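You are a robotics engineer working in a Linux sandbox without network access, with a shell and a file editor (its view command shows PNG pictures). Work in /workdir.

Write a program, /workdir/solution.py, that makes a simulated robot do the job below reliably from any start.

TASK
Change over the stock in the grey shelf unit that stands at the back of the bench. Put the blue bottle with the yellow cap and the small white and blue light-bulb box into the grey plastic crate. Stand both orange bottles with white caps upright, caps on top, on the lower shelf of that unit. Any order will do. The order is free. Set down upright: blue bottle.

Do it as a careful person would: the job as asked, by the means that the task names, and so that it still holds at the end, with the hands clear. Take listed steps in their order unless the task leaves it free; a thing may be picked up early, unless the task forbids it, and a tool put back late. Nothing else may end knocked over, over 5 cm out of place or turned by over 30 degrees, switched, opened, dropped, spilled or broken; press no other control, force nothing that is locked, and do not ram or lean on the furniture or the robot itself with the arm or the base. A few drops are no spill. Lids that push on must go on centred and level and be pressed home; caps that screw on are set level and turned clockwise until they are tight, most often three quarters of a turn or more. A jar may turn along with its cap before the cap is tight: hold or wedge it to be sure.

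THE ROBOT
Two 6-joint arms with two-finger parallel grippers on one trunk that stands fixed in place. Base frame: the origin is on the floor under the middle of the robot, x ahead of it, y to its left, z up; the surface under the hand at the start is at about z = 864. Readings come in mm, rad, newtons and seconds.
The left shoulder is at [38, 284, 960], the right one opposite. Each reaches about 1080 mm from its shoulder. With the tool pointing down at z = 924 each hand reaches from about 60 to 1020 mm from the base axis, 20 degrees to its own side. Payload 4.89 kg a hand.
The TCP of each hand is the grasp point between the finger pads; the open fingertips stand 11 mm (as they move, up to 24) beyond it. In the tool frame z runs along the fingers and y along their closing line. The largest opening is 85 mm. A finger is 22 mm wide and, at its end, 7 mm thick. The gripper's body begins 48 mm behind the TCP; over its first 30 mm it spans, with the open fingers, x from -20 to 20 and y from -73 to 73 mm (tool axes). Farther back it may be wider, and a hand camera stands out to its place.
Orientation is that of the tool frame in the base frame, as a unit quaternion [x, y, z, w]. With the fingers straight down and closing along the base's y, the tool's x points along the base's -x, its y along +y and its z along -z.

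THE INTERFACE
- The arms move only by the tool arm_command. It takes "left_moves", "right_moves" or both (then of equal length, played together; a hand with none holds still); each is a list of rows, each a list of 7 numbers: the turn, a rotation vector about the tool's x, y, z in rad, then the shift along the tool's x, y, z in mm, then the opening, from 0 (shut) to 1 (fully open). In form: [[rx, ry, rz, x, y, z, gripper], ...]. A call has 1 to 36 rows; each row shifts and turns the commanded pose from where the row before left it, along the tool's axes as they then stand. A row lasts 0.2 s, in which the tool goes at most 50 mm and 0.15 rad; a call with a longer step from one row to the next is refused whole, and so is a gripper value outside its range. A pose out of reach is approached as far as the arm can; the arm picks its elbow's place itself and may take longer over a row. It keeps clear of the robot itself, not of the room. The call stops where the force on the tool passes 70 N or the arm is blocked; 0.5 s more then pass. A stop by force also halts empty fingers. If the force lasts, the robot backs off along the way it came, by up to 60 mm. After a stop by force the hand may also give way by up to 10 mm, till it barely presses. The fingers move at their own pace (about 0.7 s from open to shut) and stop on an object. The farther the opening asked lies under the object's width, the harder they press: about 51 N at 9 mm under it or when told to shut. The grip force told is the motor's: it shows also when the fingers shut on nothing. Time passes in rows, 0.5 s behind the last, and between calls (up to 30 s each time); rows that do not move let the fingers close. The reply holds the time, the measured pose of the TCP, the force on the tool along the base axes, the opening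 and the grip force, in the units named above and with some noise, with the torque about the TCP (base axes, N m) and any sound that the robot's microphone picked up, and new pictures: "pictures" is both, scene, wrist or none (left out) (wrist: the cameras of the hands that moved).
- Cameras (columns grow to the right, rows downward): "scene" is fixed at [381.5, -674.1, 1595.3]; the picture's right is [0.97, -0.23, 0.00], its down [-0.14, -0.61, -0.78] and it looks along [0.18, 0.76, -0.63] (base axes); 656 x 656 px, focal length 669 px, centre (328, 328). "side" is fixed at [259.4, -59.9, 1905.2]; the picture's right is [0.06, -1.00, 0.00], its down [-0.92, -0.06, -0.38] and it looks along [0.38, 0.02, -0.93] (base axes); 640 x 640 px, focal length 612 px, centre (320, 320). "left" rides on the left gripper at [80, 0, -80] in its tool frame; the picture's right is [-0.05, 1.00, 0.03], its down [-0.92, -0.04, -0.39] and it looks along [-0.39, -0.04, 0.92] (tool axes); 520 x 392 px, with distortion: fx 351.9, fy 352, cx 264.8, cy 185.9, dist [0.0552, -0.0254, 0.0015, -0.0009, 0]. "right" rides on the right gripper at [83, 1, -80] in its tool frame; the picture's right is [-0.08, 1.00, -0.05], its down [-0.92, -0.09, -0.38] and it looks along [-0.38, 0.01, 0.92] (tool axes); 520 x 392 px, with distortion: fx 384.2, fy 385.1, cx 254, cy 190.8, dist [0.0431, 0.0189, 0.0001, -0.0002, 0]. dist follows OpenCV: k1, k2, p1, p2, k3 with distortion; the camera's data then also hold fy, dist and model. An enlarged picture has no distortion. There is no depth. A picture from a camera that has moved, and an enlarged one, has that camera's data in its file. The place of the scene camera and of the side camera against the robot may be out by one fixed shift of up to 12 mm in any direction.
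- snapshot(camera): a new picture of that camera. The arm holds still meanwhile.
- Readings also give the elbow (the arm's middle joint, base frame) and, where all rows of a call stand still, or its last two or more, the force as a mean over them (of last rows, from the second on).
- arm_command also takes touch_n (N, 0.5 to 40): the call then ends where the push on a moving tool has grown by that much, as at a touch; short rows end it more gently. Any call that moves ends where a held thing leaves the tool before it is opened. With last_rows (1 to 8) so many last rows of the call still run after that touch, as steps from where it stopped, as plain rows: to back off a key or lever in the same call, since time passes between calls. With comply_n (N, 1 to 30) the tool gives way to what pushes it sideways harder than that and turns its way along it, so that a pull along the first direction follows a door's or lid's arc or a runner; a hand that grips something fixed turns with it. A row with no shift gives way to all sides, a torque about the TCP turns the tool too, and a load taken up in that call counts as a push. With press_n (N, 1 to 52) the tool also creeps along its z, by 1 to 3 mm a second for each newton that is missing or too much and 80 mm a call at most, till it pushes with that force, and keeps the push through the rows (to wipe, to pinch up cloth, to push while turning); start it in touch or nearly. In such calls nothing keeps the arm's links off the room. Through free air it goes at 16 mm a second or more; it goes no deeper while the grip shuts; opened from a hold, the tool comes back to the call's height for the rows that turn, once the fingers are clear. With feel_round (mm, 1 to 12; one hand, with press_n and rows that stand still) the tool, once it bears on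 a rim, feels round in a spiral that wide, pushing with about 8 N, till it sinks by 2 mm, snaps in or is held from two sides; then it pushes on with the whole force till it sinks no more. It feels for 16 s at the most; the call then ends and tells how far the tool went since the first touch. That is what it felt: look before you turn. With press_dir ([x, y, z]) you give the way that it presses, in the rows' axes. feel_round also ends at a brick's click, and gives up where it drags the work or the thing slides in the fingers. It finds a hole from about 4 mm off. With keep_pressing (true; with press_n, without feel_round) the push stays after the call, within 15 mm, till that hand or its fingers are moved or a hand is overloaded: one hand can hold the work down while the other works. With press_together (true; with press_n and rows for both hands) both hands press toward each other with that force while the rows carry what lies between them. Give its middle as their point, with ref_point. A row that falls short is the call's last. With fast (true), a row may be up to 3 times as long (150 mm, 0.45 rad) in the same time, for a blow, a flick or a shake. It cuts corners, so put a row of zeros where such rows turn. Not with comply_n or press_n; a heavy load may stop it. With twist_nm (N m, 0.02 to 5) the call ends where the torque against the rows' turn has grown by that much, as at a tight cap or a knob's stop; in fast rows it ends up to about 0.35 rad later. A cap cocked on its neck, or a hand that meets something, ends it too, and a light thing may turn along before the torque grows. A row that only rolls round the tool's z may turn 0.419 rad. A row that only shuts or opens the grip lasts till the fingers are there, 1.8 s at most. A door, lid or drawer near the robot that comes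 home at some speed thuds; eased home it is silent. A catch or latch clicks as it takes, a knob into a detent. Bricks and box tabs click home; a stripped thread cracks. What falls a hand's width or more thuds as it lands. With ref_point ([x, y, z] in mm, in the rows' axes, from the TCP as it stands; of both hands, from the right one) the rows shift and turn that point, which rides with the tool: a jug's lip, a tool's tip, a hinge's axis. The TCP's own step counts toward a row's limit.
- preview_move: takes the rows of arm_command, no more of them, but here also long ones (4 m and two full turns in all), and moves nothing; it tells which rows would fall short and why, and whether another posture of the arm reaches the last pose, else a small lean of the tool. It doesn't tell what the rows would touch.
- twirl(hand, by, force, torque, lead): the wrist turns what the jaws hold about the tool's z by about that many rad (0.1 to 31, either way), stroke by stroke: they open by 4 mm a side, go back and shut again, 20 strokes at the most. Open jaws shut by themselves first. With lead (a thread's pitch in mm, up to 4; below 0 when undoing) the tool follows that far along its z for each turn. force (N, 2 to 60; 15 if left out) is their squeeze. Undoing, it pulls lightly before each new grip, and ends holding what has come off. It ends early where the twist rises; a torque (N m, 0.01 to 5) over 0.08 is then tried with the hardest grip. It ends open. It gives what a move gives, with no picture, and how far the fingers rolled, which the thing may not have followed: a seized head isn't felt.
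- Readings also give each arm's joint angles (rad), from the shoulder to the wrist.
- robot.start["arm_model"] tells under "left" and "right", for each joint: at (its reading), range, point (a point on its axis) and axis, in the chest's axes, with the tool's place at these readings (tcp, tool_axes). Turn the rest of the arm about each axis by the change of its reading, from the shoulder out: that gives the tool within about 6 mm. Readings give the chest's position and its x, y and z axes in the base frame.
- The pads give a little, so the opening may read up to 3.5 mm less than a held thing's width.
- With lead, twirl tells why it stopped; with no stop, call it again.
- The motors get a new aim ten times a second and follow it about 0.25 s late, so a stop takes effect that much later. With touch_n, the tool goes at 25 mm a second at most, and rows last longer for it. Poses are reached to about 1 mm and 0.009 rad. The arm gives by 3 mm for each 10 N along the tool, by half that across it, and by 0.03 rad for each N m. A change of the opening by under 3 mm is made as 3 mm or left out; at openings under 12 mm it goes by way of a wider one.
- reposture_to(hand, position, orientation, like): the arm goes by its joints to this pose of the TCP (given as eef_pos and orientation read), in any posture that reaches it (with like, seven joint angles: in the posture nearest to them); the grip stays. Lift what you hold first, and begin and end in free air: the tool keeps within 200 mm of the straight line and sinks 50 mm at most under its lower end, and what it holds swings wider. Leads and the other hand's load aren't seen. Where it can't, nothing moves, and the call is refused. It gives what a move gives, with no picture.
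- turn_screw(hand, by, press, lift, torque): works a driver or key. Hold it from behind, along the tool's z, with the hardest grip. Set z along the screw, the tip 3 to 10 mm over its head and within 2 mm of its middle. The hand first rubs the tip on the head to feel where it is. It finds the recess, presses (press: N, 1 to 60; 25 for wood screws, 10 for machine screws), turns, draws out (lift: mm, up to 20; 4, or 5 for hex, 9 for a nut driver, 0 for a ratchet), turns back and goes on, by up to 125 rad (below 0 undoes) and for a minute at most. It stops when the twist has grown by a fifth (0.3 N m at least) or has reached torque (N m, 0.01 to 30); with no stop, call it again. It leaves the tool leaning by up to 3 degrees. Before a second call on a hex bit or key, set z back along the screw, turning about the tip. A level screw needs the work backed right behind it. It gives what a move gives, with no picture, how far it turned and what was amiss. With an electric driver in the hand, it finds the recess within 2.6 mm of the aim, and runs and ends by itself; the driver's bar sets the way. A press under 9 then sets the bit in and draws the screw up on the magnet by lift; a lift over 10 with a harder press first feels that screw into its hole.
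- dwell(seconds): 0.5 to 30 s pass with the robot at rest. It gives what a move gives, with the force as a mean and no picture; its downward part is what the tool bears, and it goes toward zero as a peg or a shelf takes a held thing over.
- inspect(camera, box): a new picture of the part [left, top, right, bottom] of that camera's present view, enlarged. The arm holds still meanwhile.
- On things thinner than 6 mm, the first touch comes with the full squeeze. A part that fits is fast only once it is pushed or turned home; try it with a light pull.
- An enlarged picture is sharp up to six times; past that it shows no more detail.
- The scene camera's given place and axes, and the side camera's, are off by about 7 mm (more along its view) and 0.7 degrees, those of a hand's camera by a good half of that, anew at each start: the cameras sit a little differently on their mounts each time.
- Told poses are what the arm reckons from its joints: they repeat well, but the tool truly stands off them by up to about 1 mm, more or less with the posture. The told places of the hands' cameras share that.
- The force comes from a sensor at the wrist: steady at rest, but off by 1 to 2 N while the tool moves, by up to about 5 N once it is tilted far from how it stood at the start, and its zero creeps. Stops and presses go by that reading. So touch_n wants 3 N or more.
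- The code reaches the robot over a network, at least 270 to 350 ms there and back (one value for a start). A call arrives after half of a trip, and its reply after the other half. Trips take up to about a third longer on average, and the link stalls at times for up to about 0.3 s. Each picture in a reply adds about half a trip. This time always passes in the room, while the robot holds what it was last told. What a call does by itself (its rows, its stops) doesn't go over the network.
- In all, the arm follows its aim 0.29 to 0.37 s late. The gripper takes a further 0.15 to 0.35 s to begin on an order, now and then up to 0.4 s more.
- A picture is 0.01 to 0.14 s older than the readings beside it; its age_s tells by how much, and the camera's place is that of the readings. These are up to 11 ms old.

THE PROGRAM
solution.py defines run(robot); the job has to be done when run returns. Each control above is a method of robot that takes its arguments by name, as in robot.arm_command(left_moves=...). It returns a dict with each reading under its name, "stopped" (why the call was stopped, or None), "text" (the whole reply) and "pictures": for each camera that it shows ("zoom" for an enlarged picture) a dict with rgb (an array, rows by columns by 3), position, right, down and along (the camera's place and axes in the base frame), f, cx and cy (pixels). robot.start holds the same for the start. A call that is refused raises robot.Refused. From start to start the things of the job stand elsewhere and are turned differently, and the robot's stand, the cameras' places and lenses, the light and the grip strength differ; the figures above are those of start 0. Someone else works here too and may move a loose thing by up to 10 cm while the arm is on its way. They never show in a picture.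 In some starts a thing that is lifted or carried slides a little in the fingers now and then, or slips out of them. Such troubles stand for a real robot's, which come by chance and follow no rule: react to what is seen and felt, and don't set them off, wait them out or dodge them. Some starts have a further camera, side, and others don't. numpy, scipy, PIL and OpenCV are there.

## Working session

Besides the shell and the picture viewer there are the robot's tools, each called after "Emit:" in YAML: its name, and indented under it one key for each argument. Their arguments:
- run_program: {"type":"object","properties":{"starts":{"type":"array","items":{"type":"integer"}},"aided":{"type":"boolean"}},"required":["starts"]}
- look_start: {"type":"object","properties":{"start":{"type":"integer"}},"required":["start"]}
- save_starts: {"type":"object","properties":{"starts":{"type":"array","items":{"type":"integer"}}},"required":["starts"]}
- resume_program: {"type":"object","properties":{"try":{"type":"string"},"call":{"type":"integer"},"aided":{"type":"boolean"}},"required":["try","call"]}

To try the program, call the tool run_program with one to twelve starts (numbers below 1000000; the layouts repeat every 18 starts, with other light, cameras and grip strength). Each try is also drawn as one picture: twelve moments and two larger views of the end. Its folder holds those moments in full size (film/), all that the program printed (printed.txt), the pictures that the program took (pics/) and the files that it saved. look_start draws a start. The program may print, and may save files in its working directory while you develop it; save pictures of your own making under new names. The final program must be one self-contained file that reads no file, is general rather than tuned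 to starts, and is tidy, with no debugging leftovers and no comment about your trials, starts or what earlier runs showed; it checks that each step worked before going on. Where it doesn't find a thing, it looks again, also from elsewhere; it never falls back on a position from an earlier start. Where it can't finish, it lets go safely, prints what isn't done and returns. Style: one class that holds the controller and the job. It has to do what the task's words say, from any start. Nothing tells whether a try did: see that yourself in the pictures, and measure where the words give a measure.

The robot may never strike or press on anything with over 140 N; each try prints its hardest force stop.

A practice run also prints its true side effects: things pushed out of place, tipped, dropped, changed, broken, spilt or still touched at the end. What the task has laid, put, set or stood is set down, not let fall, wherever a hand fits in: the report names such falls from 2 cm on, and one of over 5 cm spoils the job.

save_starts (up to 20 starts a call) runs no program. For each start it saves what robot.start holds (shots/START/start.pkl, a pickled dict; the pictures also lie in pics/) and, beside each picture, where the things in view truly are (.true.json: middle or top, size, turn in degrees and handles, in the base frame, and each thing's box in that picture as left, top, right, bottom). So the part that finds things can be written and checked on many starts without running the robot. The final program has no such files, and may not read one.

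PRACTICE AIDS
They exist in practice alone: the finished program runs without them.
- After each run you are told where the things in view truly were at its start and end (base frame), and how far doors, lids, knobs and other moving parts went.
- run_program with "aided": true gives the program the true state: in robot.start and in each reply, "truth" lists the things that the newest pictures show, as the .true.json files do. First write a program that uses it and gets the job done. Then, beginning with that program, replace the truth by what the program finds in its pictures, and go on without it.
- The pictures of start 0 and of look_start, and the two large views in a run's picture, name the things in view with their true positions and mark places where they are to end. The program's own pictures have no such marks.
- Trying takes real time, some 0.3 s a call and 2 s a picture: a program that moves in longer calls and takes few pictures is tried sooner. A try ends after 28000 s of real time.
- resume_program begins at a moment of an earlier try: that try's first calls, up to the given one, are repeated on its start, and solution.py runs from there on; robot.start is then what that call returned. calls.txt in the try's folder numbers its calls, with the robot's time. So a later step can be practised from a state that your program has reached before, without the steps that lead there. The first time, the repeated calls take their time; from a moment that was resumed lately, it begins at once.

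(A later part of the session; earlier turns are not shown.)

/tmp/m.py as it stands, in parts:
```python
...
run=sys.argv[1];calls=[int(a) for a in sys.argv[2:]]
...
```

```bash
cd /workdir && kill $(cat /tmp/memlog.pid); sort -k2 -n /tmp/mem.log | head -1; tail -1 /tmp/mem.log; cp solution.py old/final_v5.py; cp -r src old/src_v5; cat /tmp/m.py; for r in 057_start931 059_start944 059_start947 059_start948 057_start930; do echo $r; awk '{printf "%s", ($4=="inspect"?"i":"A"); if($1%10==0) printf " "; if($1%100==0) printf "| "}' runs/$r/calls.txt; echo; done; grep -l "is not in the hand" runs/*/printed.txt | while read f; do grep -q DROP $f || echo "$(echo $f | cut -d/ -f2) $(grep -o 'the [a-z -]* is not in the hand' $f | cut -c5-10 | tr '\n' ' ')"; done
```

```text
03:35:02 1395 oom_kill 3
03:51:02 3578 oom_kill 3
import sys,glob,json,cv2,numpy as np
run=sys.argv[1];calls=[int(a) for a in sys.argv[2:]]
ins=[int(l.split()[0]) for l in open(f'/workdir/runs/{run}/calls.txt') if 'inspect' in l]
fs=sorted(glob.glob(f'/workdir/runs/{run}/pics/*_zoom.png'))
print(len(ins),len(fs))
ims=[]
for c in calls:
    f=fs[ins.index(c)];im=cv2.imread(f);s=420/max(im.shape);im=cv2.resize(im,None,fx=s,fy=s,interpolation=cv2.INTER_AREA)
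    o=np.zeros((420,420,3),np.uint8);o[:im.shape[0],:im.shape[1]]=np.uint8(255*(im/255)**.8);cv2.putText(o,str(c),(5,20),0,.7,(0,255,255),2);ims.append(o)
while len(ims)%4: ims.append(0*ims[0])
cv2.imwrite('/workdir/pics/see.png',np.vstack([np.hstack(ims[i:i+4]) for i in range(0,len(ims),4)]))
057_start931
AAiiiiAiAi AiAiAiAAiA iAiAiAiAii iiiiAAAiii AiiiAiiiAi iiAAAAiiii AiiiiAiiii AAAAAiiiAi iiAiiiiAAA iiiAiiiAii | iAiiiAAAAi iiiAAAAAAA iiiiAAAiii AiiiAiiiAi iiAAAAAAii iiAiiiiAii iiAAAAAAAi iiAiiiAiii iAAAiiiAii iAAiiiiAAA | iiiAiiiAii iAiiiAAAAA AiiiiAiiii AiiiiAAAAA AAiiiAiiiA iiiiAAAiii AiiiAiiiAi iiAAAAiiii AAiiiiAAii iiAAAAAiii | AiiiAiiii
059_start944
AAiiiiAAiA iAiAiAiAAi AiAiAiAiAi iiiiiAAAii iAiiiAiiiA iiiAAAAAAi iiiAiiiiAi iiiAAAAAAA iiiAiiiAii iiAAAiiiAi | iiAiiiAiii AAAAiiiiAA AAAAAiiiiA AAiiiAiiiA iiiAAAAiii iAiiiiAiii iAAAAAAAii iAiiiAiiii AAAiiiAiii AAiiiiAAii | iAiiiAiiiA iiiAAAAiii iAiiiiAiii iAAAAAiiiA iiiAAiiiiA AAiiiAiiiA iiiAAAAiii iAAAiiiiAi iiiAAAAAii iAiiiAiiii | 
059_start947
AAiiiiAiAi AiAiAiAAiA iAiAiAiAii iiiiAAAiii AiiiAiiiAi iiAAAAiiii AiiiiAiiii AAAAAiiiAi iiAiiiiAAA iiiAiiiAii | iAiiiAAAAi iiiAAAAAAA iiiiAAAiii AiiiAiiiAi iiAAAAiiii AiiiiAiiii AAAAAAAiii AiiiAiiiiA AAAiiiAiii AiiiAiiiAA | AAAAiiiiAA iiiiAiiiiA AAAAAAiiiA iiiAiiiiAA AiiiAiiiAi iiAiiiAAAA iiiiAiiiiA iiiiAAAAAi iiAiiiAiii i
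059_start948
AAiiiiAiAi AiAiAiAAiA iAiAiAiAAi iiiiiAAAii iAiiiAiiiA iiiAAAAAAi iiiAiiiiAi iiiAAAAAAA iiiAiiiAii iiAAAiiiAi | iiAiiiAiii AAAAiiiiAi iiiAiiiiAA AAAiiiAiii AiiiiAAAii iAiiiAiiiA iiiAAAAiii iAAAAAAAii iiAAAiiiAi iiAiiiAiii | AAAAiiiiAi iiiAiiiiAA AAAAAiiiAi iiAiiiiAAA iiiAiiiAii iAiiiAAAAi iiiAiiiiAi iiiAAAAAii iAiiiAiiii 
057_start930
AAiiiiAiAi AiAiAiAAiA iAiAiAiAii iiiiAAAiii AiiiAiiiAi iiAAAAAAii iiAiiiiAii iiAAAAAAAi iiAiiiAiii iAAAiiiAii | iAiiiAiiiA AAAiiiiAii iiAiiiiAAA AAiiiAiiiA iiiiAAAiii AiiiAiiiAi iiAAAAiiii AiiiiAiiii AAAAAAAiii AiiiAiiiiA | AAiiiAiiiA iiiAiiiAAA AiiiiAiiii AiiiiAAAAA iiiAiiiAii ii
006_start8 blue b 
010_start202 first  
010_start213 second 
011_start302 first  
011_start304 first  blue b 
018_start512 blue b 
029_start703 blue b 
029_start708 first  first  
039_start919 second 
039_start923 second 
041_start5054 second 
057_start931 blue b 
059_start944 blue b 
059_start947 blue b 
059_start948 blue b 
```

View /workdir/runs/059_start947/film.png

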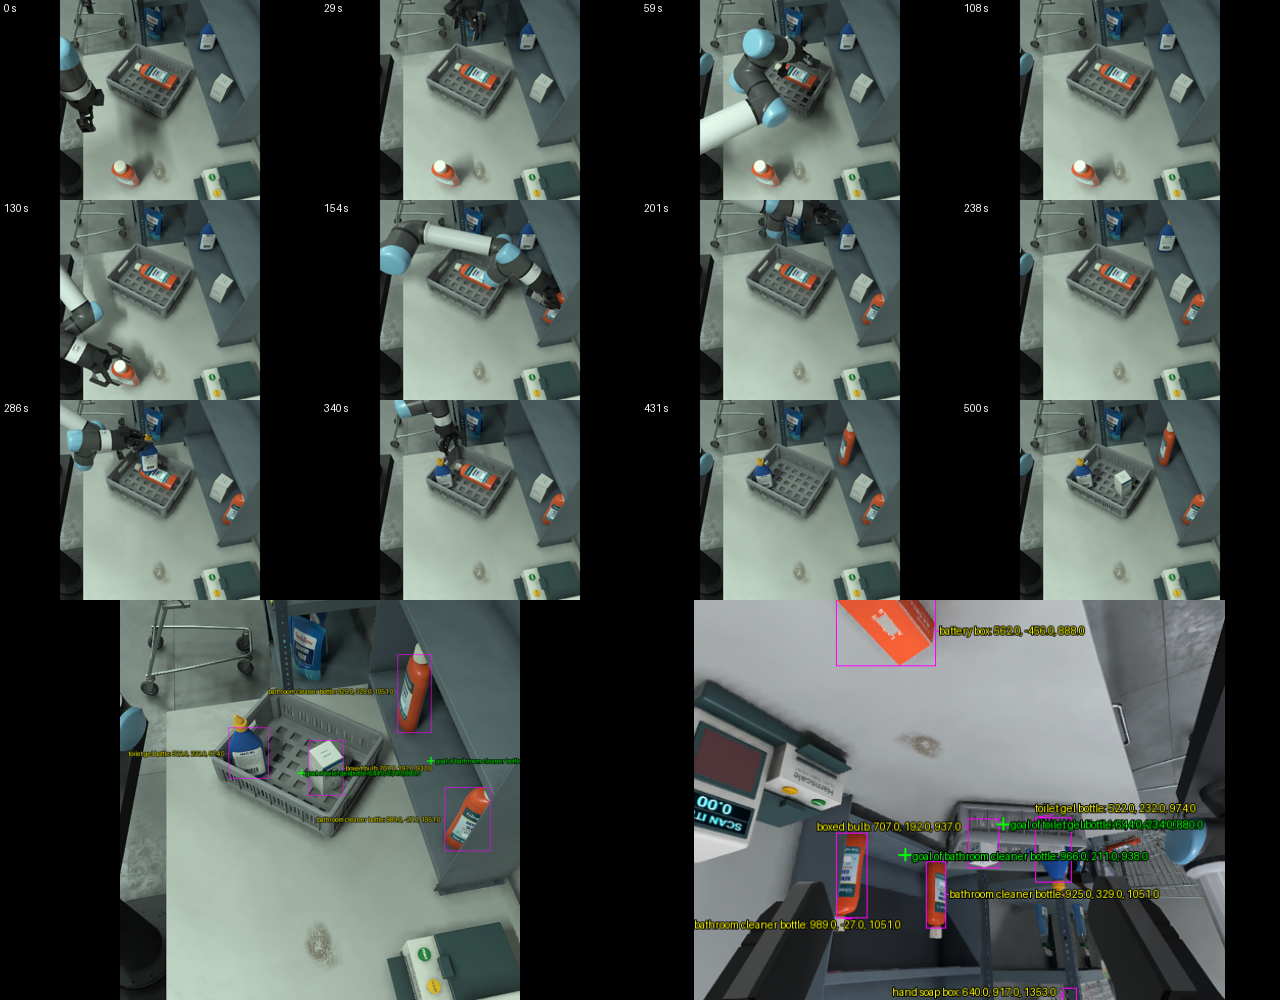

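```bash
cd /workdir && python3 - <<'E'
import subprocess,cv2,numpy as np
rows=[]
for r,c in (('057_start931',(111,123,151,121)),('059_start944',(132,143,169,146)),('059_start947',(111,123,149,121)),('059_start948',(170,181,207,179))):
    ins=[int(l.split()[0]) for l in open(f'runs/{r}/calls.txt') if 'inspect' in l]
    L=''.join('i' if k in ins else 'A' for k in range(1,max(ins)+1));k=L.index('AAAAiiiiAAAAAAAiiiiAAAiii')+5;h=1 if '944' in r else 2
    k2=L.index('AAAAiiii',k+16)+5
    subprocess.run(['python3','/tmp/m.py',r,*map(str,(k+h,k+11+h,k2+h,k+11))],capture_output=True)
    im=cv2.imread('pics/see.png');rows.append(np.hstack([im[:317,:1260],cv2.resize(im[:,1260:],(317,317))]))
cv2.imwrite('pics/slips_blue.png',np.vstack(rows))
E
```

```text
(no output)
```

View /workdir/pics/slips_blue.png

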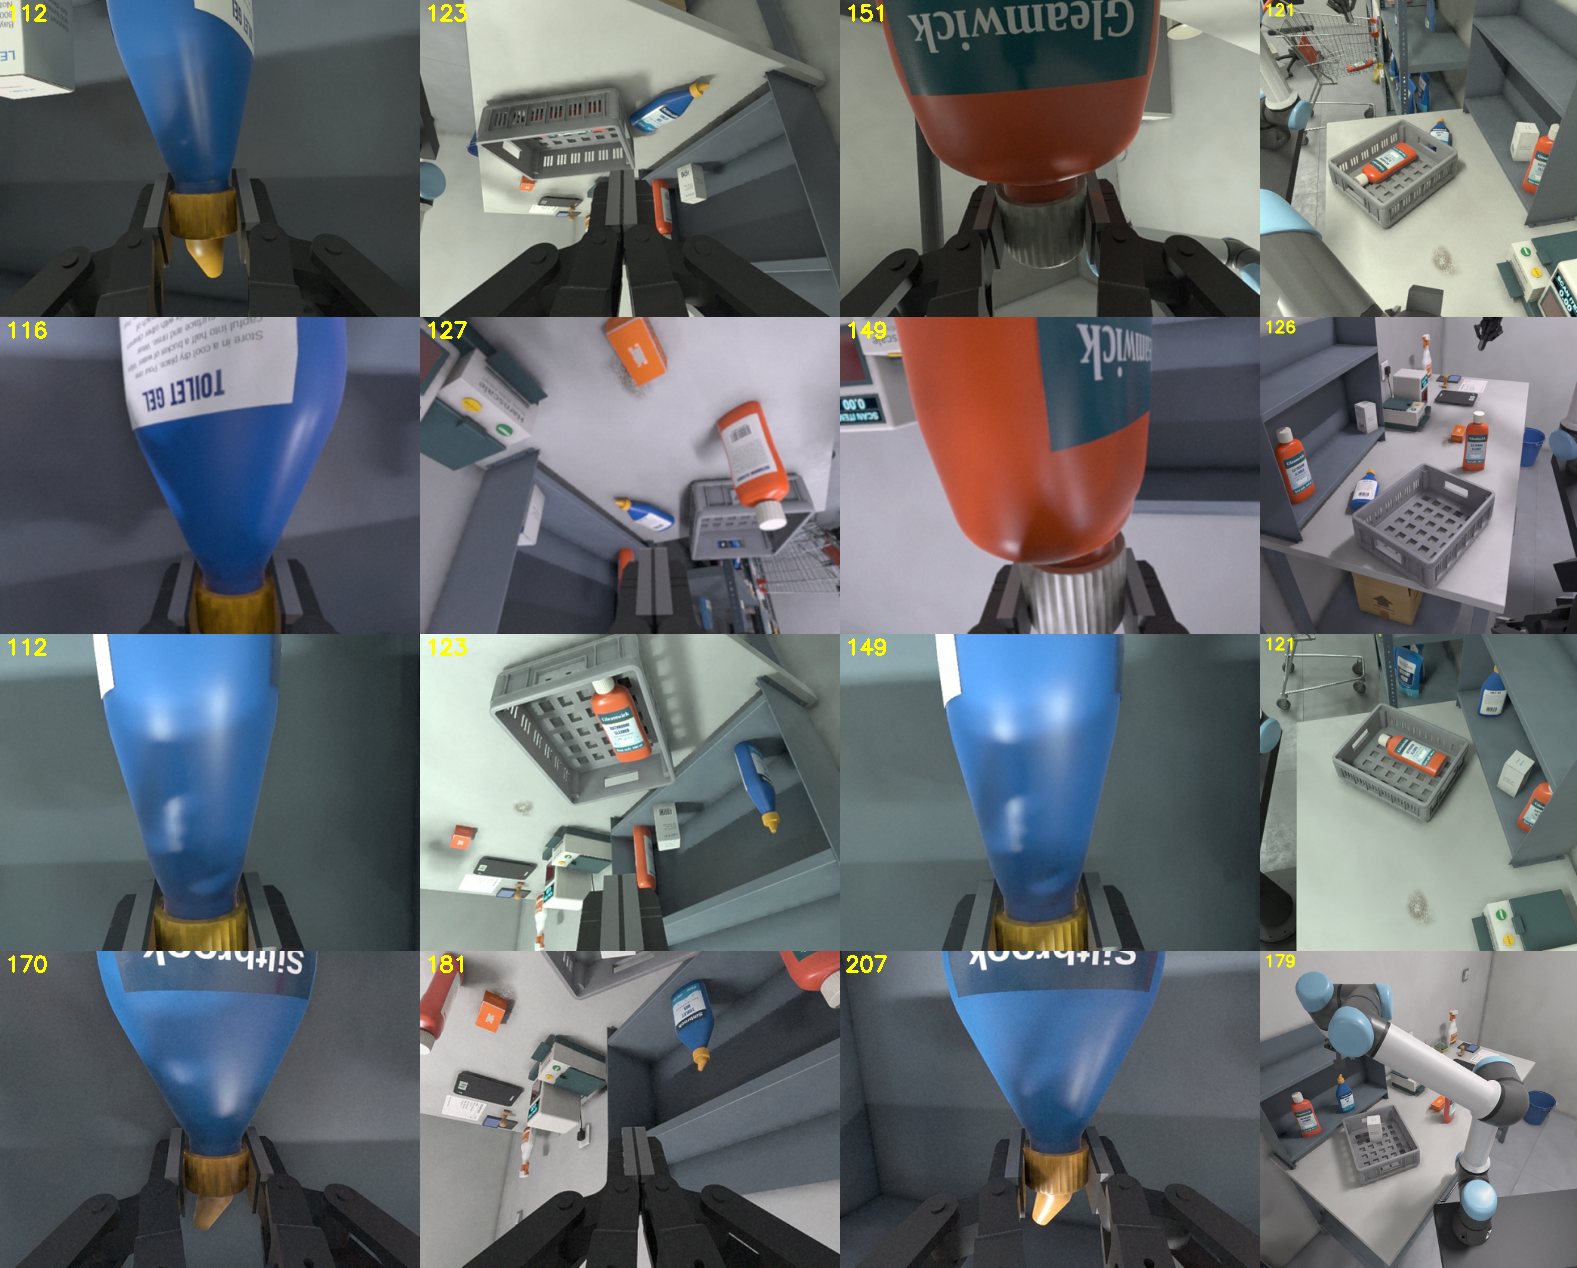

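```bash
cd /workdir && python3 /tmp/m.py 059_start944 195 199 194 198 >/dev/null && python3 - <<'E'
import cv2,numpy as np
ims=[]
for s in (935,*range(942,953)):
    im=cv2.resize(cv2.imread(f'runs/059_start{s}/film.png')[600:1000,120:520],(420,420));cv2.putText(im,str(s),(5,22),0,.7,(0,255,255),2);ims.append(im)
cv2.imwrite('pics/ends_v5.png',np.vstack([np.hstack(ims[i:i+4]) for i in (0,4,8)]+[cv2.imread('pics/see.png')]))
E
cmp solution.py runs/059_start952/solution.py && echo "solution.py is the tested file"; grep -n -E "^class |^def run|print\(|open\(|import " solution.py; grep -n "#" solution.py | cut -c1-150
```

```text
solution.py is the tested file
10:from itertools import islice, product
11:from types import SimpleNamespace
13:import cv2
14:import numpy as np
15:from scipy.ndimage import maximum_filter1d
16:from scipy.spatial.transform import Rotation
447:class Changeover:
1376:            print(f"{step.__name__}: {trouble}")
1390:        print("Not done: " + ", ".join(self.to_do()) if self.to_do() else "The stock is changed over.")
1393:def run(robot):
22:PAD_MIDDLE = 5  # how far the middle of the pads lies beyond the TCP
23:HOVER = 12  # height of a load over its support just after a lift and before a set-down
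24:APPROACH = (130, 90, 50, 0)  # distances from a grasp at which the hand stops to look
26:STATE_MM = np.array([1, 1, 1, 250, 250])  # what each part of a state counts as a length
30:# Colours of surfaces, and for each the mix of red, green and blue that falls at its outline.
33:REVERSED = np.float32([0, 0, 0, .3, 1, 0])  # how much an outline counts where that mix rises instead
34:# A view keeps its maps as small integers: so many to a grey level, to a full colour match and to a pixel.
36:# Rounds of a search: points rated on the shape, tries made of each pose, poses kept, share of the slack.
41:# ---- Geometry ----
170:# ---- Shapes of the things ----
245:    ends = []  # they alone fix the unit along its length, so their points lie closer
286:# The unit's x points into it. Its frame also carries the bench and the room that the arms
287:# keep out of: the wall, the racks to the left and the equipment on the bench to the right.
296:# What the arms keep out of, in the base frame, until the unit is found.
335:# ---- Shape of the robot ----
341:# The ranges of the six joints, less where the arm is stretched or the wrist is flat or folded back.
344:# Balls along the arm: link, share of its length, radius.
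457:        self.mounts = {camera: np.eye(4) for camera in self.cameras}  # corrections to their told poses
459:        self.poses = {}  # where each thing was last seen
462:        self.load = None  # the grasp on the thing that is being held
464:    # ---- Readings and commands ----
521:    # ---- Free ways ----
648:    # ---- Where to look from ----
696:    # ---- Pictures ----
759:    # ---- Fitting shapes to pictures ----
784:        # The points first vote for one shift of the whole outline; each then takes its edge near that.
816:        if cameras:  # all things stand on one bench, so they rise and sink together
851:    # ---- Finding things ----
888:                if name == BULB:  # it has no telling colour, but is brighter than what is round it
894:            if self.holding(name):  # it may turn between the pads, but seldom slides
965:        fair = .11 if faint else .24  # the quality that counts as a find
1012:    # ---- Choosing grasps and places ----
1089:        lean = 18 * DEG if name == BULB else 0  # from this the box falls back on its foot
1190:    # ---- Picking and placing ----
1309:    # ---- The job ----Traceback (most recent call last):
  File "/tmp/m.py", line 8, in <module>
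    f=fs[ins.index(c)];im=cv2.imread(f);s=420/max(im.shape);im=cv2.resize(im,None,fx=s,fy=s,interpolation=cv2.INTER_AREA)
         ~~~~~~~~~^^^
ValueError: 198 is not in list
```

View /workdir/pics/ends_v5.png

```text
The path /workdir/pics/ends_v5.png does not exist. Please provide a valid path.
```

```bash
cd /workdir && sed -n 176,197p runs/059_start944/calls.txt | tr '\n' ';'; python3 /tmp/m.py 059_start944 184 188 185 189 >/dev/null && python3 - <<'E'
import cv2,numpy as np
ims=[]
for s in (935,*range(942,953)):
    im=cv2.resize(cv2.imread(f'runs/059_start{s}/film.png')[600:1000,120:520],(420,420));cv2.putText(im,str(s),(5,22),0,.7,(0,255,255),2);ims.append(im)
cv2.imwrite('pics/ends_v5.png',np.vstack([np.hstack(ims[i:i+4]) for i in (0,4,8)]+[cv2.imread('pics/see.png')]))
E
```

```text
176 342.5 s arm_command;177 342.9 s inspect;178 343.5 s inspect;179 344.0 s inspect;180 344.5 s inspect;181 350.4 s arm_command;182 355.7 s arm_command;183 357.9 s arm_command;184 358.2 s inspect;185 358.8 s inspect;186 359.3 s inspect;187 362.4 s arm_command;188 362.7 s inspect;189 363.3 s inspect;190 363.9 s inspect;191 367.1 s arm_command;192 372.6 s arm_command;193 372.9 s inspect;194 373.5 s inspect;195 374.0 s inspect;196 374.6 s inspect;197 382.3 s arm_command;
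```

View /workdir/pics/ends_v5.png

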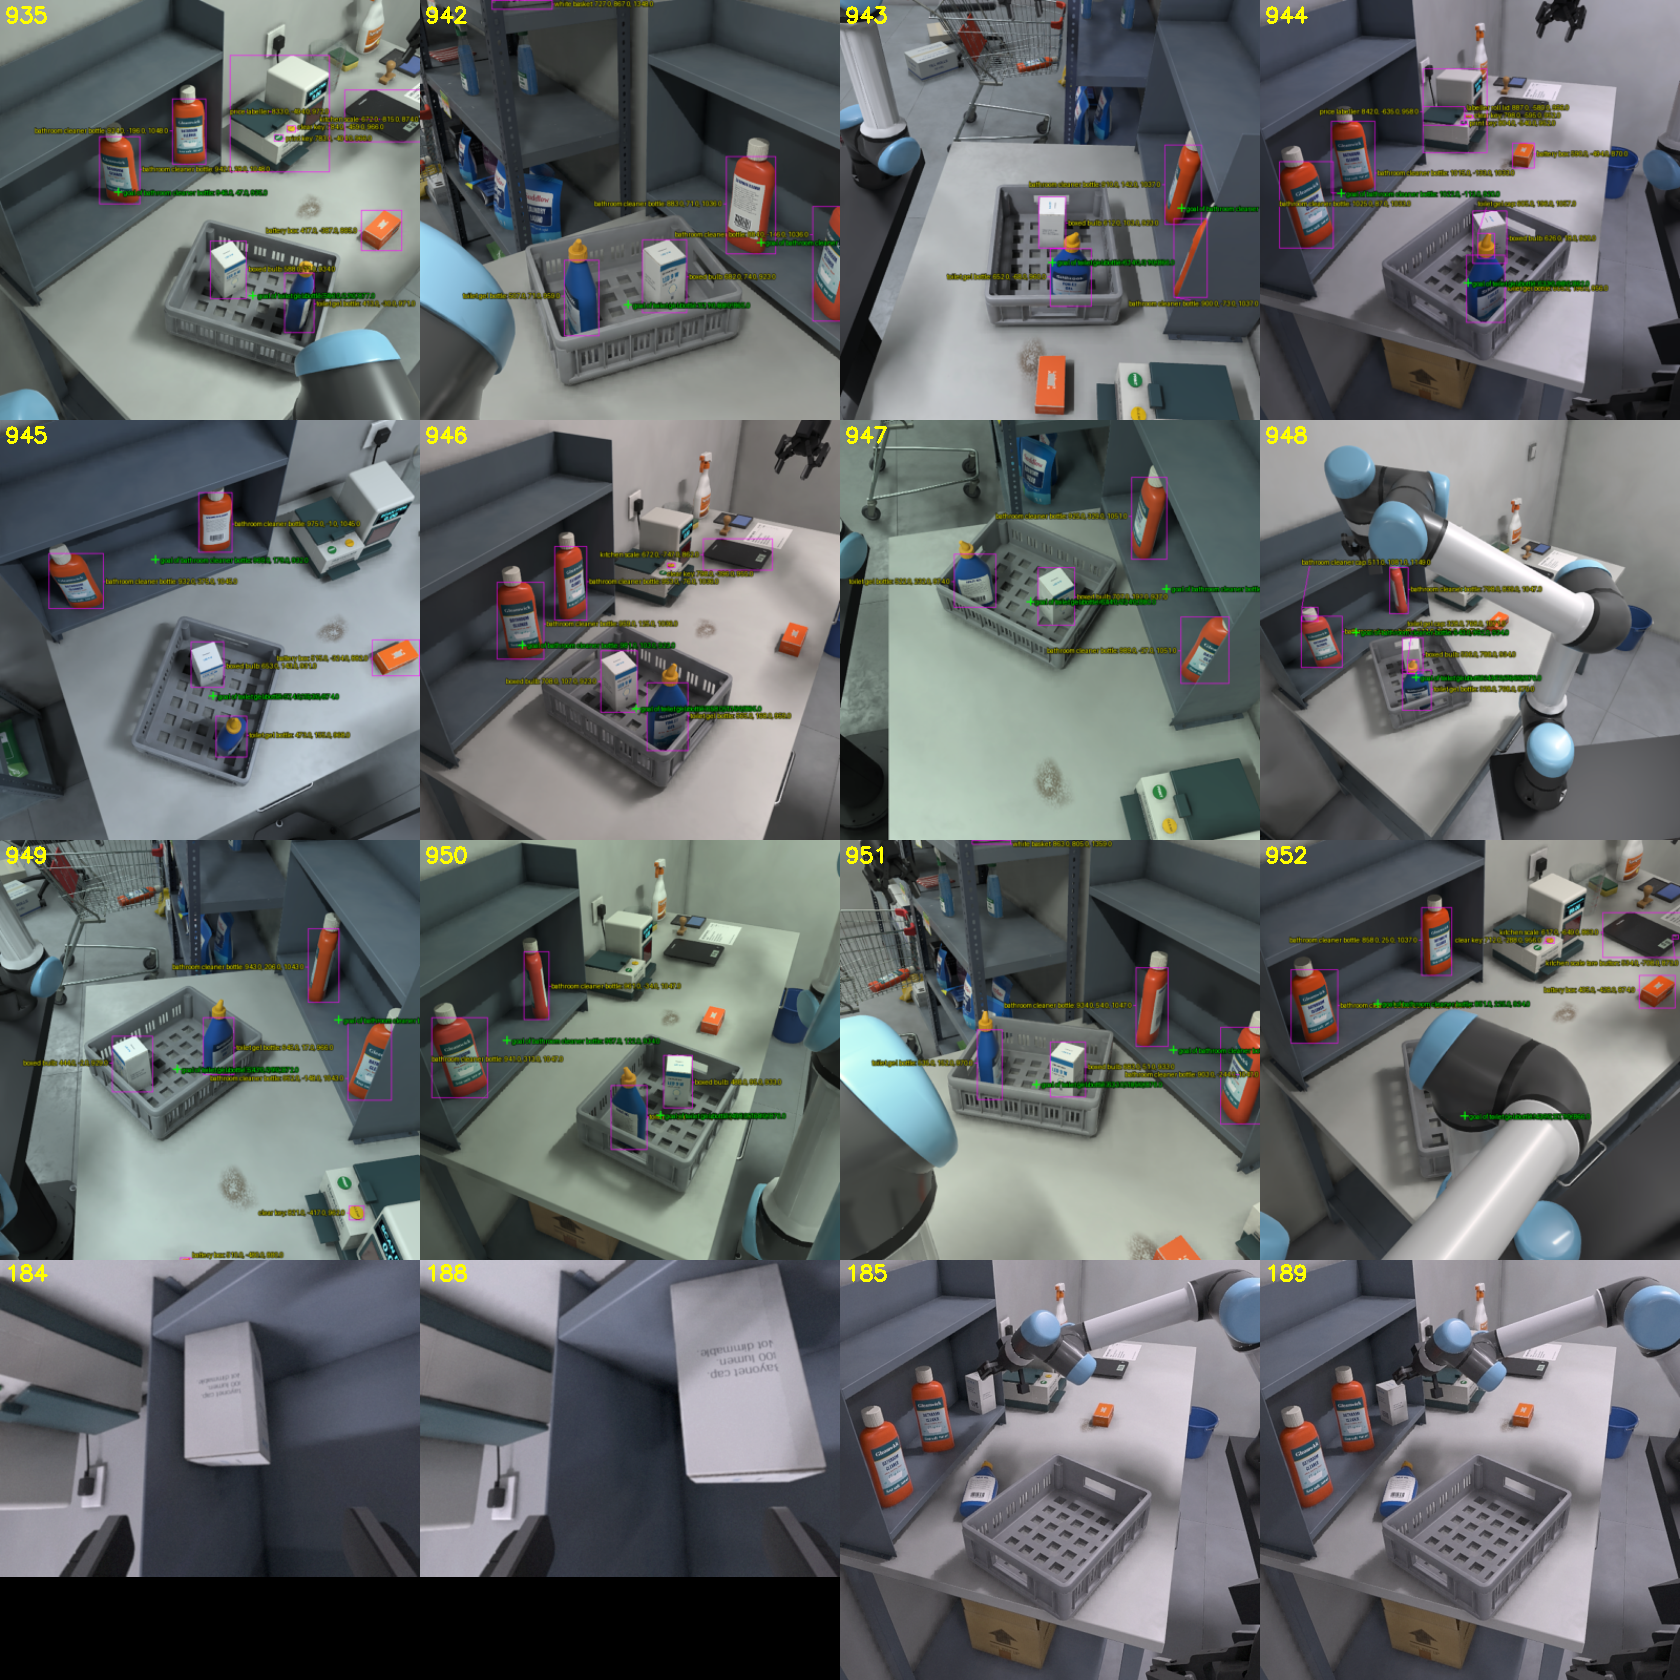

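Emit:
run_program:
  starts: [954,955,956,957,958,959]

```text
start 954: the program ran to its end; ended at 505 s after 294 calls; force stops 0; side effects: none; picture: runs/060_start954/film.png
truly, at the start (base frame, mm): bathroom cleaner bottle middle [502.0, 36.0, 899.0], turned -74.0 degrees; lower display shelf top [864.0, 125.0, 934.0], turned -87.0 degrees; boxed bulb middle [843.0, -43.0, 992.0], turned -17.0 degrees; tote top [487.0, 86.0, 876.0], turned 16.0 degrees; toilet gel bottle middle [886.0, 128.0, 1028.0], turned 151.0 degrees; bathroom cleaner bottle middle [479.0, -321.0, 977.0], turned -89.0 degrees; bathroom cleaner cap middle [479.0, -321.0, 1079.0], turned -89.0 degrees; grey tote middle [487.0, 86.0, 919.0], turned 16.0 degrees; bathroom cleaner cap middle [599.0, 64.0, 899.0], turned -74.0 degrees; battery box middle [362.0, -328.0, 884.0], turned -87.0 degrees; print key middle [718.0, -332.0, 966.0], slid to -0.0 (shut 0.0, open 2.0); toilet gel cap middle [886.0, 128.0, 1129.0], turned 151.0 degrees; clear key middle [721.0, -387.0, 966.0], slid to -0.0 (shut 0.0, open 2.0)
truly, at the end (base frame, mm): bathroom cleaner bottle middle [827.0, 324.0, 1047.0], turned -100.0 degrees; lower display shelf top [864.0, 125.0, 934.0], turned -87.0 degrees; boxed bulb middle [571.0, 72.0, 934.0]; tote top [487.0, 86.0, 876.0], turned 16.0 degrees; toilet gel bottle middle [385.0, 91.0, 970.0], turned 118.0 degrees; bathroom cleaner bottle middle [862.0, 63.0, 1047.0], turned -147.0 degrees
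truly, parts that move: print key slides from 0 (shut) to 2 (open) mm: -0 at the start, -0 to -0 on the way, -0 at the end; clear key slides from 0 (shut) to 2 (open) mm: -0 at the start, -0 to -0 on the way, -0 at the end; kitchen scale tare button slides from 0 (shut) to 2 (open) mm: -0 at the start, -0 to -0 on the way, -0 at the end; labeller roll lid turns from 0 (shut) to 105 (open) degrees: -0 at the start, -0 to -0 on the way, -0 at the end
carry: stopped in row 5 (left hand): the held thing left the tool; the commanded pose is now the measured one
carry: the blue bottle is not in the hand
The stock is changed over.

start 955: the program ran to its end; ended at 618 s after 357 calls; force stops 0; side effects: none; picture: runs/060_start955/film.png
truly, at the start (base frame, mm): bathroom cleaner bottle middle [501.0, 233.0, 889.0], turned -140.0 degrees; lower display shelf top [973.0, 130.0, 925.0], turned -86.0 degrees; boxed bulb middle [938.0, 21.0, 982.0], turned 108.0 degrees; tote top [536.0, 259.0, 867.0], turned -48.0 degrees; toilet gel bottle middle [958.0, 130.0, 1019.0], turned -18.0 degrees; bathroom cleaner bottle middle [594.0, 25.0, 968.0], turned 24.0 degrees; bathroom cleaner cap middle [594.0, 25.0, 1069.0], turned 24.0 degrees; battery box middle [517.0, -225.0, 875.0], turned -86.0 degrees; grey tote middle [536.0, 259.0, 910.0], turned -48.0 degrees; print key middle [840.0, -331.0, 956.0], slid to -0.0 (shut 0.0, open 2.0); bathroom cleaner cap middle [566.0, 156.0, 889.0], turned -140.0 degrees; clear key middle [844.0, -386.0, 956.0], slid to -0.0 (shut 0.0, open 2.0)
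truly, at the end (base frame, mm): bathroom cleaner bottle middle [926.0, 322.0, 1038.0], turned -103.0 degrees; lower display shelf top [973.0, 130.0, 925.0], turned -86.0 degrees; boxed bulb middle [614.0, 227.0, 924.0]; tote top [536.0, 259.0, 867.0], turned -48.0 degrees; toilet gel bottle middle [436.0, 268.0, 961.0], turned -47.0 degrees; bathroom cleaner bottle middle [953.0, 26.0, 1038.0], turned 9.0 degrees
truly, parts that move: print key slides from 0 (shut) to 2 (open) mm: -0 at the start, -0 to -0 on the way, -0 at the end; clear key slides from 0 (shut) to 2 (open) mm: -0 at the start, -0 to -0 on the way, -0 at the end; labeller roll lid turns from 0 (shut) to 105 (open) degrees: -0 at the start, -0 to -0 on the way, -0 at the end; left bench drawer slides from 0 (shut) to 330 (open) mm: 0 at the start, 0 to 0 on the way, 0 at the end; order carton front flap turns from -90 (shut) to 60 (open) degrees: 6 at the start, 6 to 6 on the way, 6 at the end; order carton left flap turns from -90 (shut) to 60 (open) degrees: 7 at the start, 7 to 7 on the way, 7 at the end; order carton back flap turns from -90 (shut) to 60 (open) degrees: 4 at the start, 4 to 4 on the way, 4 at the end
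carry: stopped in row 13 (left hand): the held thing left the tool; the commanded pose is now the measured one
carry: the blue bottle is not in the hand
carry: there is no place for the blue bottle as it is held
carry: there is no place for the blue bottle as it is held
The stock is changed over.

start 956: the program ran to its end; ended at 523 s after 273 calls; force stops 0; side effects: none; picture: runs/060_start956/film.png
truly, at the start (base frame, mm): bathroom cleaner bottle middle [635.0, -30.0, 896.0], turned -62.0 degrees; lower display shelf top [939.0, 34.0, 932.0], turned -92.0 degrees; boxed bulb middle [905.0, -59.0, 989.0], turned -125.0 degrees; tote top [610.0, 16.0, 874.0], turned 28.0 degrees; toilet gel bottle middle [1004.0, 225.0, 1026.0], turned 90.0 degrees; bathroom cleaner bottle middle [337.0, -9.0, 975.0], turned 2.0 degrees; bathroom cleaner cap middle [337.0, -9.0, 1076.0], turned 2.0 degrees; battery box middle [447.0, -269.0, 882.0], turned -92.0 degrees
truly, at the end (base frame, mm): bathroom cleaner bottle middle [916.0, 78.0, 1045.0], turned -77.0 degrees; lower display shelf top [939.0, 34.0, 932.0], turned -92.0 degrees; boxed bulb middle [674.0, 50.0, 931.0]; tote top [610.0, 16.0, 874.0], turned 28.0 degrees; toilet gel bottle middle [522.0, -30.0, 968.0], turned 90.0 degrees; bathroom cleaner bottle middle [903.0, -203.0, 1045.0], turned 3.0 degrees; clear key middle [754.0, -464.0, 963.0], slid to -0.0 (shut 0.0, open 2.0); print key middle [756.0, -409.0, 963.0], slid to -0.0 (shut 0.0, open 2.0); price labeller middle [801.0, -501.0, 969.0], turned -92.0 degrees; labeller roll lid middle [841.0, -442.0, 967.0], turned to -0.0 degrees (shut 0.0, open 105.0); kitchen scale middle [577.0, -859.0, 871.0], turned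 -102.0 degrees
truly, parts that move: clear key slides from 0 (shut) to 2 (open) mm: -0 at the start, -0 to -0 on the way, -0 at the end; print key slides from 0 (shut) to 2 (open) mm: -0 at the start, -0 to -0 on the way, -0 at the end; labeller roll lid turns from 0 (shut) to 105 (open) degrees: -0 at the start, -0 to -0 on the way, -0 at the end; left bench drawer slides from 0 (shut) to 330 (open) mm: 0 at the start, 0 to 0 on the way, 0 at the end; order carton front flap turns from -90 (shut) to 60 (open) degrees: 6 at the start, 6 to 6 on the way, 6 at the end; order carton left flap turns from -90 (shut) to 60 (open) degrees: 7 at the start, 7 to 7 on the way, 7 at the end
pick: the light-bulb box is not where it was
The stock is changed over.

start 957: the program ran to its end; ended at 489 s after 288 calls; force stops 0; side effects: none; picture: runs/060_start957/film.png
truly, at the start (base frame, mm): bathroom cleaner bottle middle [642.0, 39.0, 888.0], turned -79.0 degrees; lower display shelf top [926.0, -39.0, 924.0], turned -93.0 degrees; boxed bulb middle [967.0, -26.0, 981.0], turned -81.0 degrees; tote top [631.0, 90.0, 865.0], turned 11.0 degrees; toilet gel bottle middle [889.0, 197.0, 1017.0], turned 131.0 degrees; bathroom cleaner bottle middle [405.0, -485.0, 966.0], turned 49.0 degrees; bathroom cleaner cap middle [405.0, -485.0, 1068.0], turned 49.0 degrees; grey tote middle [631.0, 90.0, 908.0], turned 11.0 degrees; toilet gel cap middle [889.0, 197.0, 1118.0], turned 131.0 degrees; bathroom cleaner cap middle [741.0, 59.0, 888.0], turned -79.0 degrees
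truly, at the end (base frame, mm): bathroom cleaner bottle middle [889.0, -221.0, 1036.0], turned -94.0 degrees; lower display shelf top [926.0, -39.0, 924.0], turned -93.0 degrees; boxed bulb middle [679.0, 99.0, 923.0]; tote top [631.0, 90.0, 866.0], turned 11.0 degrees; toilet gel bottle middle [539.0, 36.0, 959.0], turned 101.0 degrees; bathroom cleaner bottle middle [923.0, -20.0, 1036.0], turned 26.0 degrees; clear key middle [737.0, -536.0, 955.0], slid to -0.0 (shut 0.0, open 2.0); hand soap box middle [725.0, 721.0, 1338.0], turned -87.0 degrees; print key middle [739.0, -481.0, 955.0], slid to -0.0 (shut 0.0, open 2.0); battery box middle [511.0, -450.0, 873.0], turned -93.0 degrees; price labeller middle [783.0, -573.0, 961.0], turned -93.0 degrees; labeller roll lid middle [824.0, -515.0, 959.0], turned to -0.0 degrees (shut 0.0, open 105.0); white basket middle [764.0, 786.0, 1348.0], turned -91.0 degrees
truly, parts that move: print key slides from 0 (shut) to 2 (open) mm: -0 at the start, -0 to -0 on the way, -0 at the end; clear key slides from 0 (shut) to 2 (open) mm: -0 at the start, -0 to -0 on the way, -0 at the end; labeller roll lid turns from 0 (shut) to 105 (open) degrees: -0 at the start, -0 to -0 on the way, -0 at the end; left bench drawer slides from 0 (shut) to 330 (open) mm: 0 at the start, 0 to 0 on the way, 0 at the end
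pick: the second orange bottle is not in the hand
The stock is changed over.

start 958: the program ran to its end; ended at 434 s after 248 calls; force stops 0; side effects: none; picture: runs/060_start958/film.png
truly, at the start (base frame, mm): bathroom cleaner bottle middle [615.0, 238.0, 900.0], turned -69.0 degrees; lower display shelf top [907.0, 240.0, 936.0], turned -84.0 degrees; boxed bulb middle [918.0, 129.0, 993.0], turned -129.0 degrees; tote top [597.0, 287.0, 878.0], turned 21.0 degrees; toilet gel bottle middle [878.0, 479.0, 1030.0], turned -167.0 degrees; bathroom cleaner bottle middle [517.0, -222.0, 979.0], turned -115.0 degrees; bathroom cleaner cap middle [517.0, -222.0, 1080.0], turned -115.0 degrees; grey tote middle [597.0, 287.0, 921.0], turned 21.0 degrees; toilet gel cap middle [878.0, 479.0, 1131.0], turned -167.0 degrees; bathroom cleaner cap middle [710.0, 274.0, 900.0], turned -69.0 degrees; battery box middle [431.0, -245.0, 886.0], turned -84.0 degrees
truly, at the end (base frame, mm): bathroom cleaner bottle middle [877.0, 295.0, 1049.0], turned -82.0 degrees; lower display shelf top [907.0, 240.0, 936.0], turned -84.0 degrees; boxed bulb middle [665.0, 311.0, 935.0]; tote top [597.0, 287.0, 878.0], turned 21.0 degrees; toilet gel bottle middle [516.0, 219.0, 972.0], turned 149.0 degrees; bathroom cleaner bottle middle [922.0, 61.0, 1049.0], turned 179.0 degrees; toilet gel cap middle [516.0, 219.0, 1073.0], turned 149.0 degrees
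truly, parts that move: kitchen scale tare button slides from 0 (shut) to 2 (open) mm: -0 at the start, -0 to -0 on the way, -0 at the end; print key slides from 0 (shut) to 2 (open) mm: -0 at the start, -0 to -0 on the way, -0 at the end; clear key slides from 0 (shut) to 2 (open) mm: -0 at the start, -0 to -0 on the way, -0 at the end; labeller roll lid turns from 0 (shut) to 105 (open) degrees: -0 at the start, -0 to -0 on the way, -0 at the end
The stock is changed over.

start 959: the program ran to its end; ended at 476 s after 260 calls; force stops 0; side effects: none; picture: runs/060_start959/film.png
truly, at the start (base frame, mm): bathroom cleaner bottle middle [506.0, 184.0, 903.0], turned 55.0 degrees; lower display shelf top [907.0, 122.0, 938.0], turned -88.0 degrees; boxed bulb middle [887.0, 118.0, 995.0], turned -62.0 degrees; tote top [476.0, 142.0, 880.0], turned 145.0 degrees; toilet gel bottle middle [946.0, 274.0, 1032.0], turned 177.0 degrees; bathroom cleaner bottle middle [342.0, -541.0, 981.0], turned -121.0 degrees; bathroom cleaner cap middle [342.0, -541.0, 1082.0], turned -121.0 degrees; print key middle [753.0, -332.0, 970.0], slid to -0.0 (shut 0.0, open 2.0); clear key middle [755.0, -387.0, 970.0], slid to -0.0 (shut 0.0, open 2.0); bathroom cleaner cap middle [422.0, 242.0, 903.0], turned 55.0 degrees; grey tote middle [476.0, 142.0, 923.0], turned 145.0 degrees; battery box middle [444.0, -504.0, 888.0], turned -88.0 degrees; labeller roll lid middle [841.0, -360.0, 974.0], turned to -0.0 degrees (shut 0.0, open 105.0); price labeller middle [804.0, -421.0, 975.0], turned -88.0 degrees
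truly, at the end (base frame, mm): bathroom cleaner bottle middle [906.0, -77.0, 1051.0], turned -104.0 degrees; lower display shelf top [907.0, 122.0, 938.0], turned -88.0 degrees; boxed bulb middle [556.0, 125.0, 937.0]; tote top [476.0, 142.0, 880.0], turned 145.0 degrees; toilet gel bottle middle [376.0, 169.0, 974.0], turned 57.0 degrees; bathroom cleaner bottle middle [902.0, 143.0, 1051.0], turned -151.0 degrees; battery box middle [444.0, -504.0, 888.0], turned -88.0 degrees; clear key middle [755.0, -387.0, 970.0], slid to -0.0 (shut 0.0, open 2.0); kitchen scale middle [650.0, -745.0, 877.0], turned -88.0 degrees; price labeller middle [804.0, -421.0, 975.0], turned -88.0 degrees; print key middle [753.0, -332.0, 970.0], slid to -0.0 (shut 0.0, open 2.0)
truly, parts that move: print key slides from 0 (shut) to 2 (open) mm: -0 at the start, -0 to -0 on the way, -0 at the end; clear key slides from 0 (shut) to 2 (open) mm: -0 at the start, -0 to -0 on the way, -0 at the end; labeller roll lid turns from 0 (shut) to 105 (open) degrees: -0 at the start, -0 to -0 on the way, -0 at the end; kitchen scale tare button slides from 0 (shut) to 2 (open) mm: -0 at the start, -0 to -0 on the way, -0 at the end; left bench drawer slides from 0 (shut) to 330 (open) mm: 0 at the start, 0 to 0 on the way, 0 at the end; right bench drawer slides from 0 (shut) to 330 (open) mm: 0 at the start, 0 to 0 on the way, 0 at the end
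The stock is changed over.
```

```bash
cd /workdir && cmp solution.py old/final_v5.py && cp old/final_v3.py solution.py && python3 - <<'E'
import cv2,numpy as np
cv2.imwrite('pics/slips_late.png',np.vstack([np.hstack([cv2.imread(f'runs/060_start{s}/film.png')[200*(k//4):200*(k//4)+200,320*(k%4):320*(k%4)+260] for k in ks]) for s in (954,955,957) for ks in (range(6),range(6,12))]))
E
```

```text
(no output)
```

Emit:
run_program:
  starts: [947,948,954]
  aided: true

```text
start 947: the program ran to its end; ended at 430 s after 234 calls; force stops 0; side effects: none; picture: runs/061_start947/film.png
truly, at the start (base frame, mm): bathroom cleaner bottle middle [673.0, 277.0, 903.0], turned 56.0 degrees; lower display shelf top [966.0, 211.0, 938.0], turned -83.0 degrees; boxed bulb middle [958.0, 109.0, 995.0], turned 46.0 degrees; tote top [644.0, 234.0, 880.0], turned 146.0 degrees; toilet gel bottle middle [948.0, 408.0, 1032.0], turned 177.0 degrees; bathroom cleaner bottle middle [540.0, -227.0, 981.0], turned -21.0 degrees; bathroom cleaner cap middle [540.0, -227.0, 1082.0], turned -21.0 degrees; bathroom cleaner cap middle [589.0, 334.0, 903.0], turned 56.0 degrees; grey tote middle [644.0, 234.0, 923.0], turned 146.0 degrees
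truly, at the end (base frame, mm): bathroom cleaner bottle middle [927.0, 331.0, 1051.0], turned -84.0 degrees; lower display shelf top [966.0, 211.0, 938.0], turned -83.0 degrees; boxed bulb middle [667.0, 132.0, 937.0]; tote top [644.0, 234.0, 880.0], turned 146.0 degrees; toilet gel bottle middle [524.0, 234.0, 974.0], turned -166.0 degrees; bathroom cleaner bottle middle [990.0, -28.0, 1051.0], turned -29.0 degrees; battery box middle [562.0, -456.0, 888.0], turned -83.0 degrees; hand soap box middle [640.0, 917.0, 1353.0], turned -84.0 degrees
truly, parts that move: print key slides from 0 (shut) to 2 (open) mm: -0 at the start, -0 to -0 on the way, -0 at the end; clear key slides from 0 (shut) to 2 (open) mm: -0 at the start, -0 to -0 on the way, -0 at the end; labeller roll lid turns from 0 (shut) to 105 (open) degrees: -0 at the start, -0 to -0 on the way, -0 at the end; left bench drawer slides from 0 (shut) to 330 (open) mm: 0 at the start, 0 to 0 on the way, 0 at the end
The stock is changed over.

start 948: the program ran to its end; ended at 401 s after 234 calls; force stops 0; side effects: none; picture: runs/061_start948/film.png
truly, at the start (base frame, mm): bathroom cleaner bottle middle [451.0, 716.0, 899.0], turned -73.0 degrees; lower display shelf top [643.0, 992.0, 934.0], turned -43.0 degrees; boxed bulb middle [765.0, 866.0, 992.0], turned 180.0 degrees; tote top [436.0, 766.0, 876.0], turned 17.0 degrees; toilet gel bottle middle [705.0, 1017.0, 1028.0], turned -57.0 degrees; bathroom cleaner bottle middle [603.0, 402.0, 977.0], turned -40.0 degrees; bathroom cleaner cap middle [603.0, 402.0, 1079.0], turned -40.0 degrees; grey tote middle [436.0, 766.0, 919.0], turned 17.0 degrees; bathroom cleaner cap middle [548.0, 746.0, 899.0],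 turned -73.0 degrees; battery box middle [711.0, 434.0, 884.0], turned -43.0 degrees
truly, at the end (base frame, mm): bathroom cleaner bottle middle [507.0, 1081.0, 1047.0], turned -71.0 degrees; lower display shelf top [643.0, 992.0, 934.0], turned -43.0 degrees; boxed bulb middle [507.0, 788.0, 934.0]; tote top [436.0, 766.0, 876.0], turned 17.0 degrees; toilet gel bottle middle [330.0, 768.0, 970.0], turned -102.0 degrees; bathroom cleaner bottle middle [799.0, 837.0, 1047.0], turned 16.0 degrees; toilet gel cap middle [330.0, 768.0, 1071.0], turned -102.0 degrees; bathroom cleaner cap middle [507.0, 1081.0, 1149.0], turned -65.0 degrees
truly, parts that move: print key slides from 0 (shut) to 2 (open) mm: -0 at the start, -0 to -0 on the way, -0 at the end; left bench drawer slides from 0 (shut) to 330 (open) mm: 0 at the start, 0 to 0 on the way, 0 at the end; labeller roll lid turns from 0 (shut) to 105 (open) degrees: -0 at the start, -0 to -0 on the way, -0 at the end; clear key slides from 0 (shut) to 2 (open) mm: -0 at the start, -0 to -0 on the way, -0 at the end
The stock is changed over.

start 954: the program ran to its end; ended at 411 s after 235 calls; force stops 0; side effects: none; picture: runs/061_start954/film.png
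truly, at the start (base frame, mm): bathroom cleaner bottle middle [502.0, 36.0, 899.0], turned -74.0 degrees; lower display shelf top [864.0, 125.0, 934.0], turned -87.0 degrees; boxed bulb middle [843.0, -43.0, 992.0], turned -17.0 degrees; tote top [487.0, 86.0, 876.0], turned 16.0 degrees; toilet gel bottle middle [886.0, 128.0, 1028.0], turned 151.0 degrees; bathroom cleaner bottle middle [479.0, -321.0, 977.0], turned -89.0 degrees; bathroom cleaner cap middle [479.0, -321.0, 1079.0], turned -89.0 degrees; grey tote middle [487.0, 86.0, 919.0], turned 16.0 degrees; bathroom cleaner cap middle [599.0, 64.0, 899.0], turned -74.0 degrees; battery box middle [362.0, -328.0, 884.0], turned -87.0 degrees; print key middle [718.0, -332.0, 966.0], slid to -0.0 (shut 0.0, open 2.0); toilet gel cap middle [886.0, 128.0, 1129.0], turned 151.0 degrees; clear key middle [721.0, -387.0, 966.0], slid to -0.0 (shut 0.0, open 2.0)
truly, at the end (base frame, mm): bathroom cleaner bottle middle [828.0, 325.0, 1047.0], turned -101.0 degrees; lower display shelf top [864.0, 125.0, 934.0], turned -87.0 degrees; boxed bulb middle [571.0, 71.0, 934.0]; tote top [487.0, 86.0, 876.0], turned 16.0 degrees; toilet gel bottle middle [382.0, 92.0, 970.0], turned 121.0 degrees; bathroom cleaner bottle middle [861.0, 62.0, 1047.0], turned -150.0 degrees
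truly, parts that move: print key slides from 0 (shut) to 2 (open) mm: -0 at the start, -0 to -0 on the way, -0 at the end; clear key slides from 0 (shut) to 2 (open) mm: -0 at the start, -0 to -0 on the way, -0 at the end; kitchen scale tare button slides from 0 (shut) to 2 (open) mm: -0 at the start, -0 to -0 on the way, -0 at the end; labeller roll lid turns from 0 (shut) to 105 (open) degrees: -0 at the start, -0 to -0 on the way, -0 at the end
The stock is changed over.
```

```bash
cd /workdir && cp old/final_v5.py solution.py && cmp solution.py runs/060_start959/solution.py && echo restored; for d in $(ls -d runs/06[1-9]_*); do cmp $d/solution.py old/final_v3.py && echo "$d ran the earlier version"; done
```

```text
restored
runs/061_start947 ran the earlier version
runs/061_start948 ran the earlier version
runs/061_start954 ran the earlier version
```

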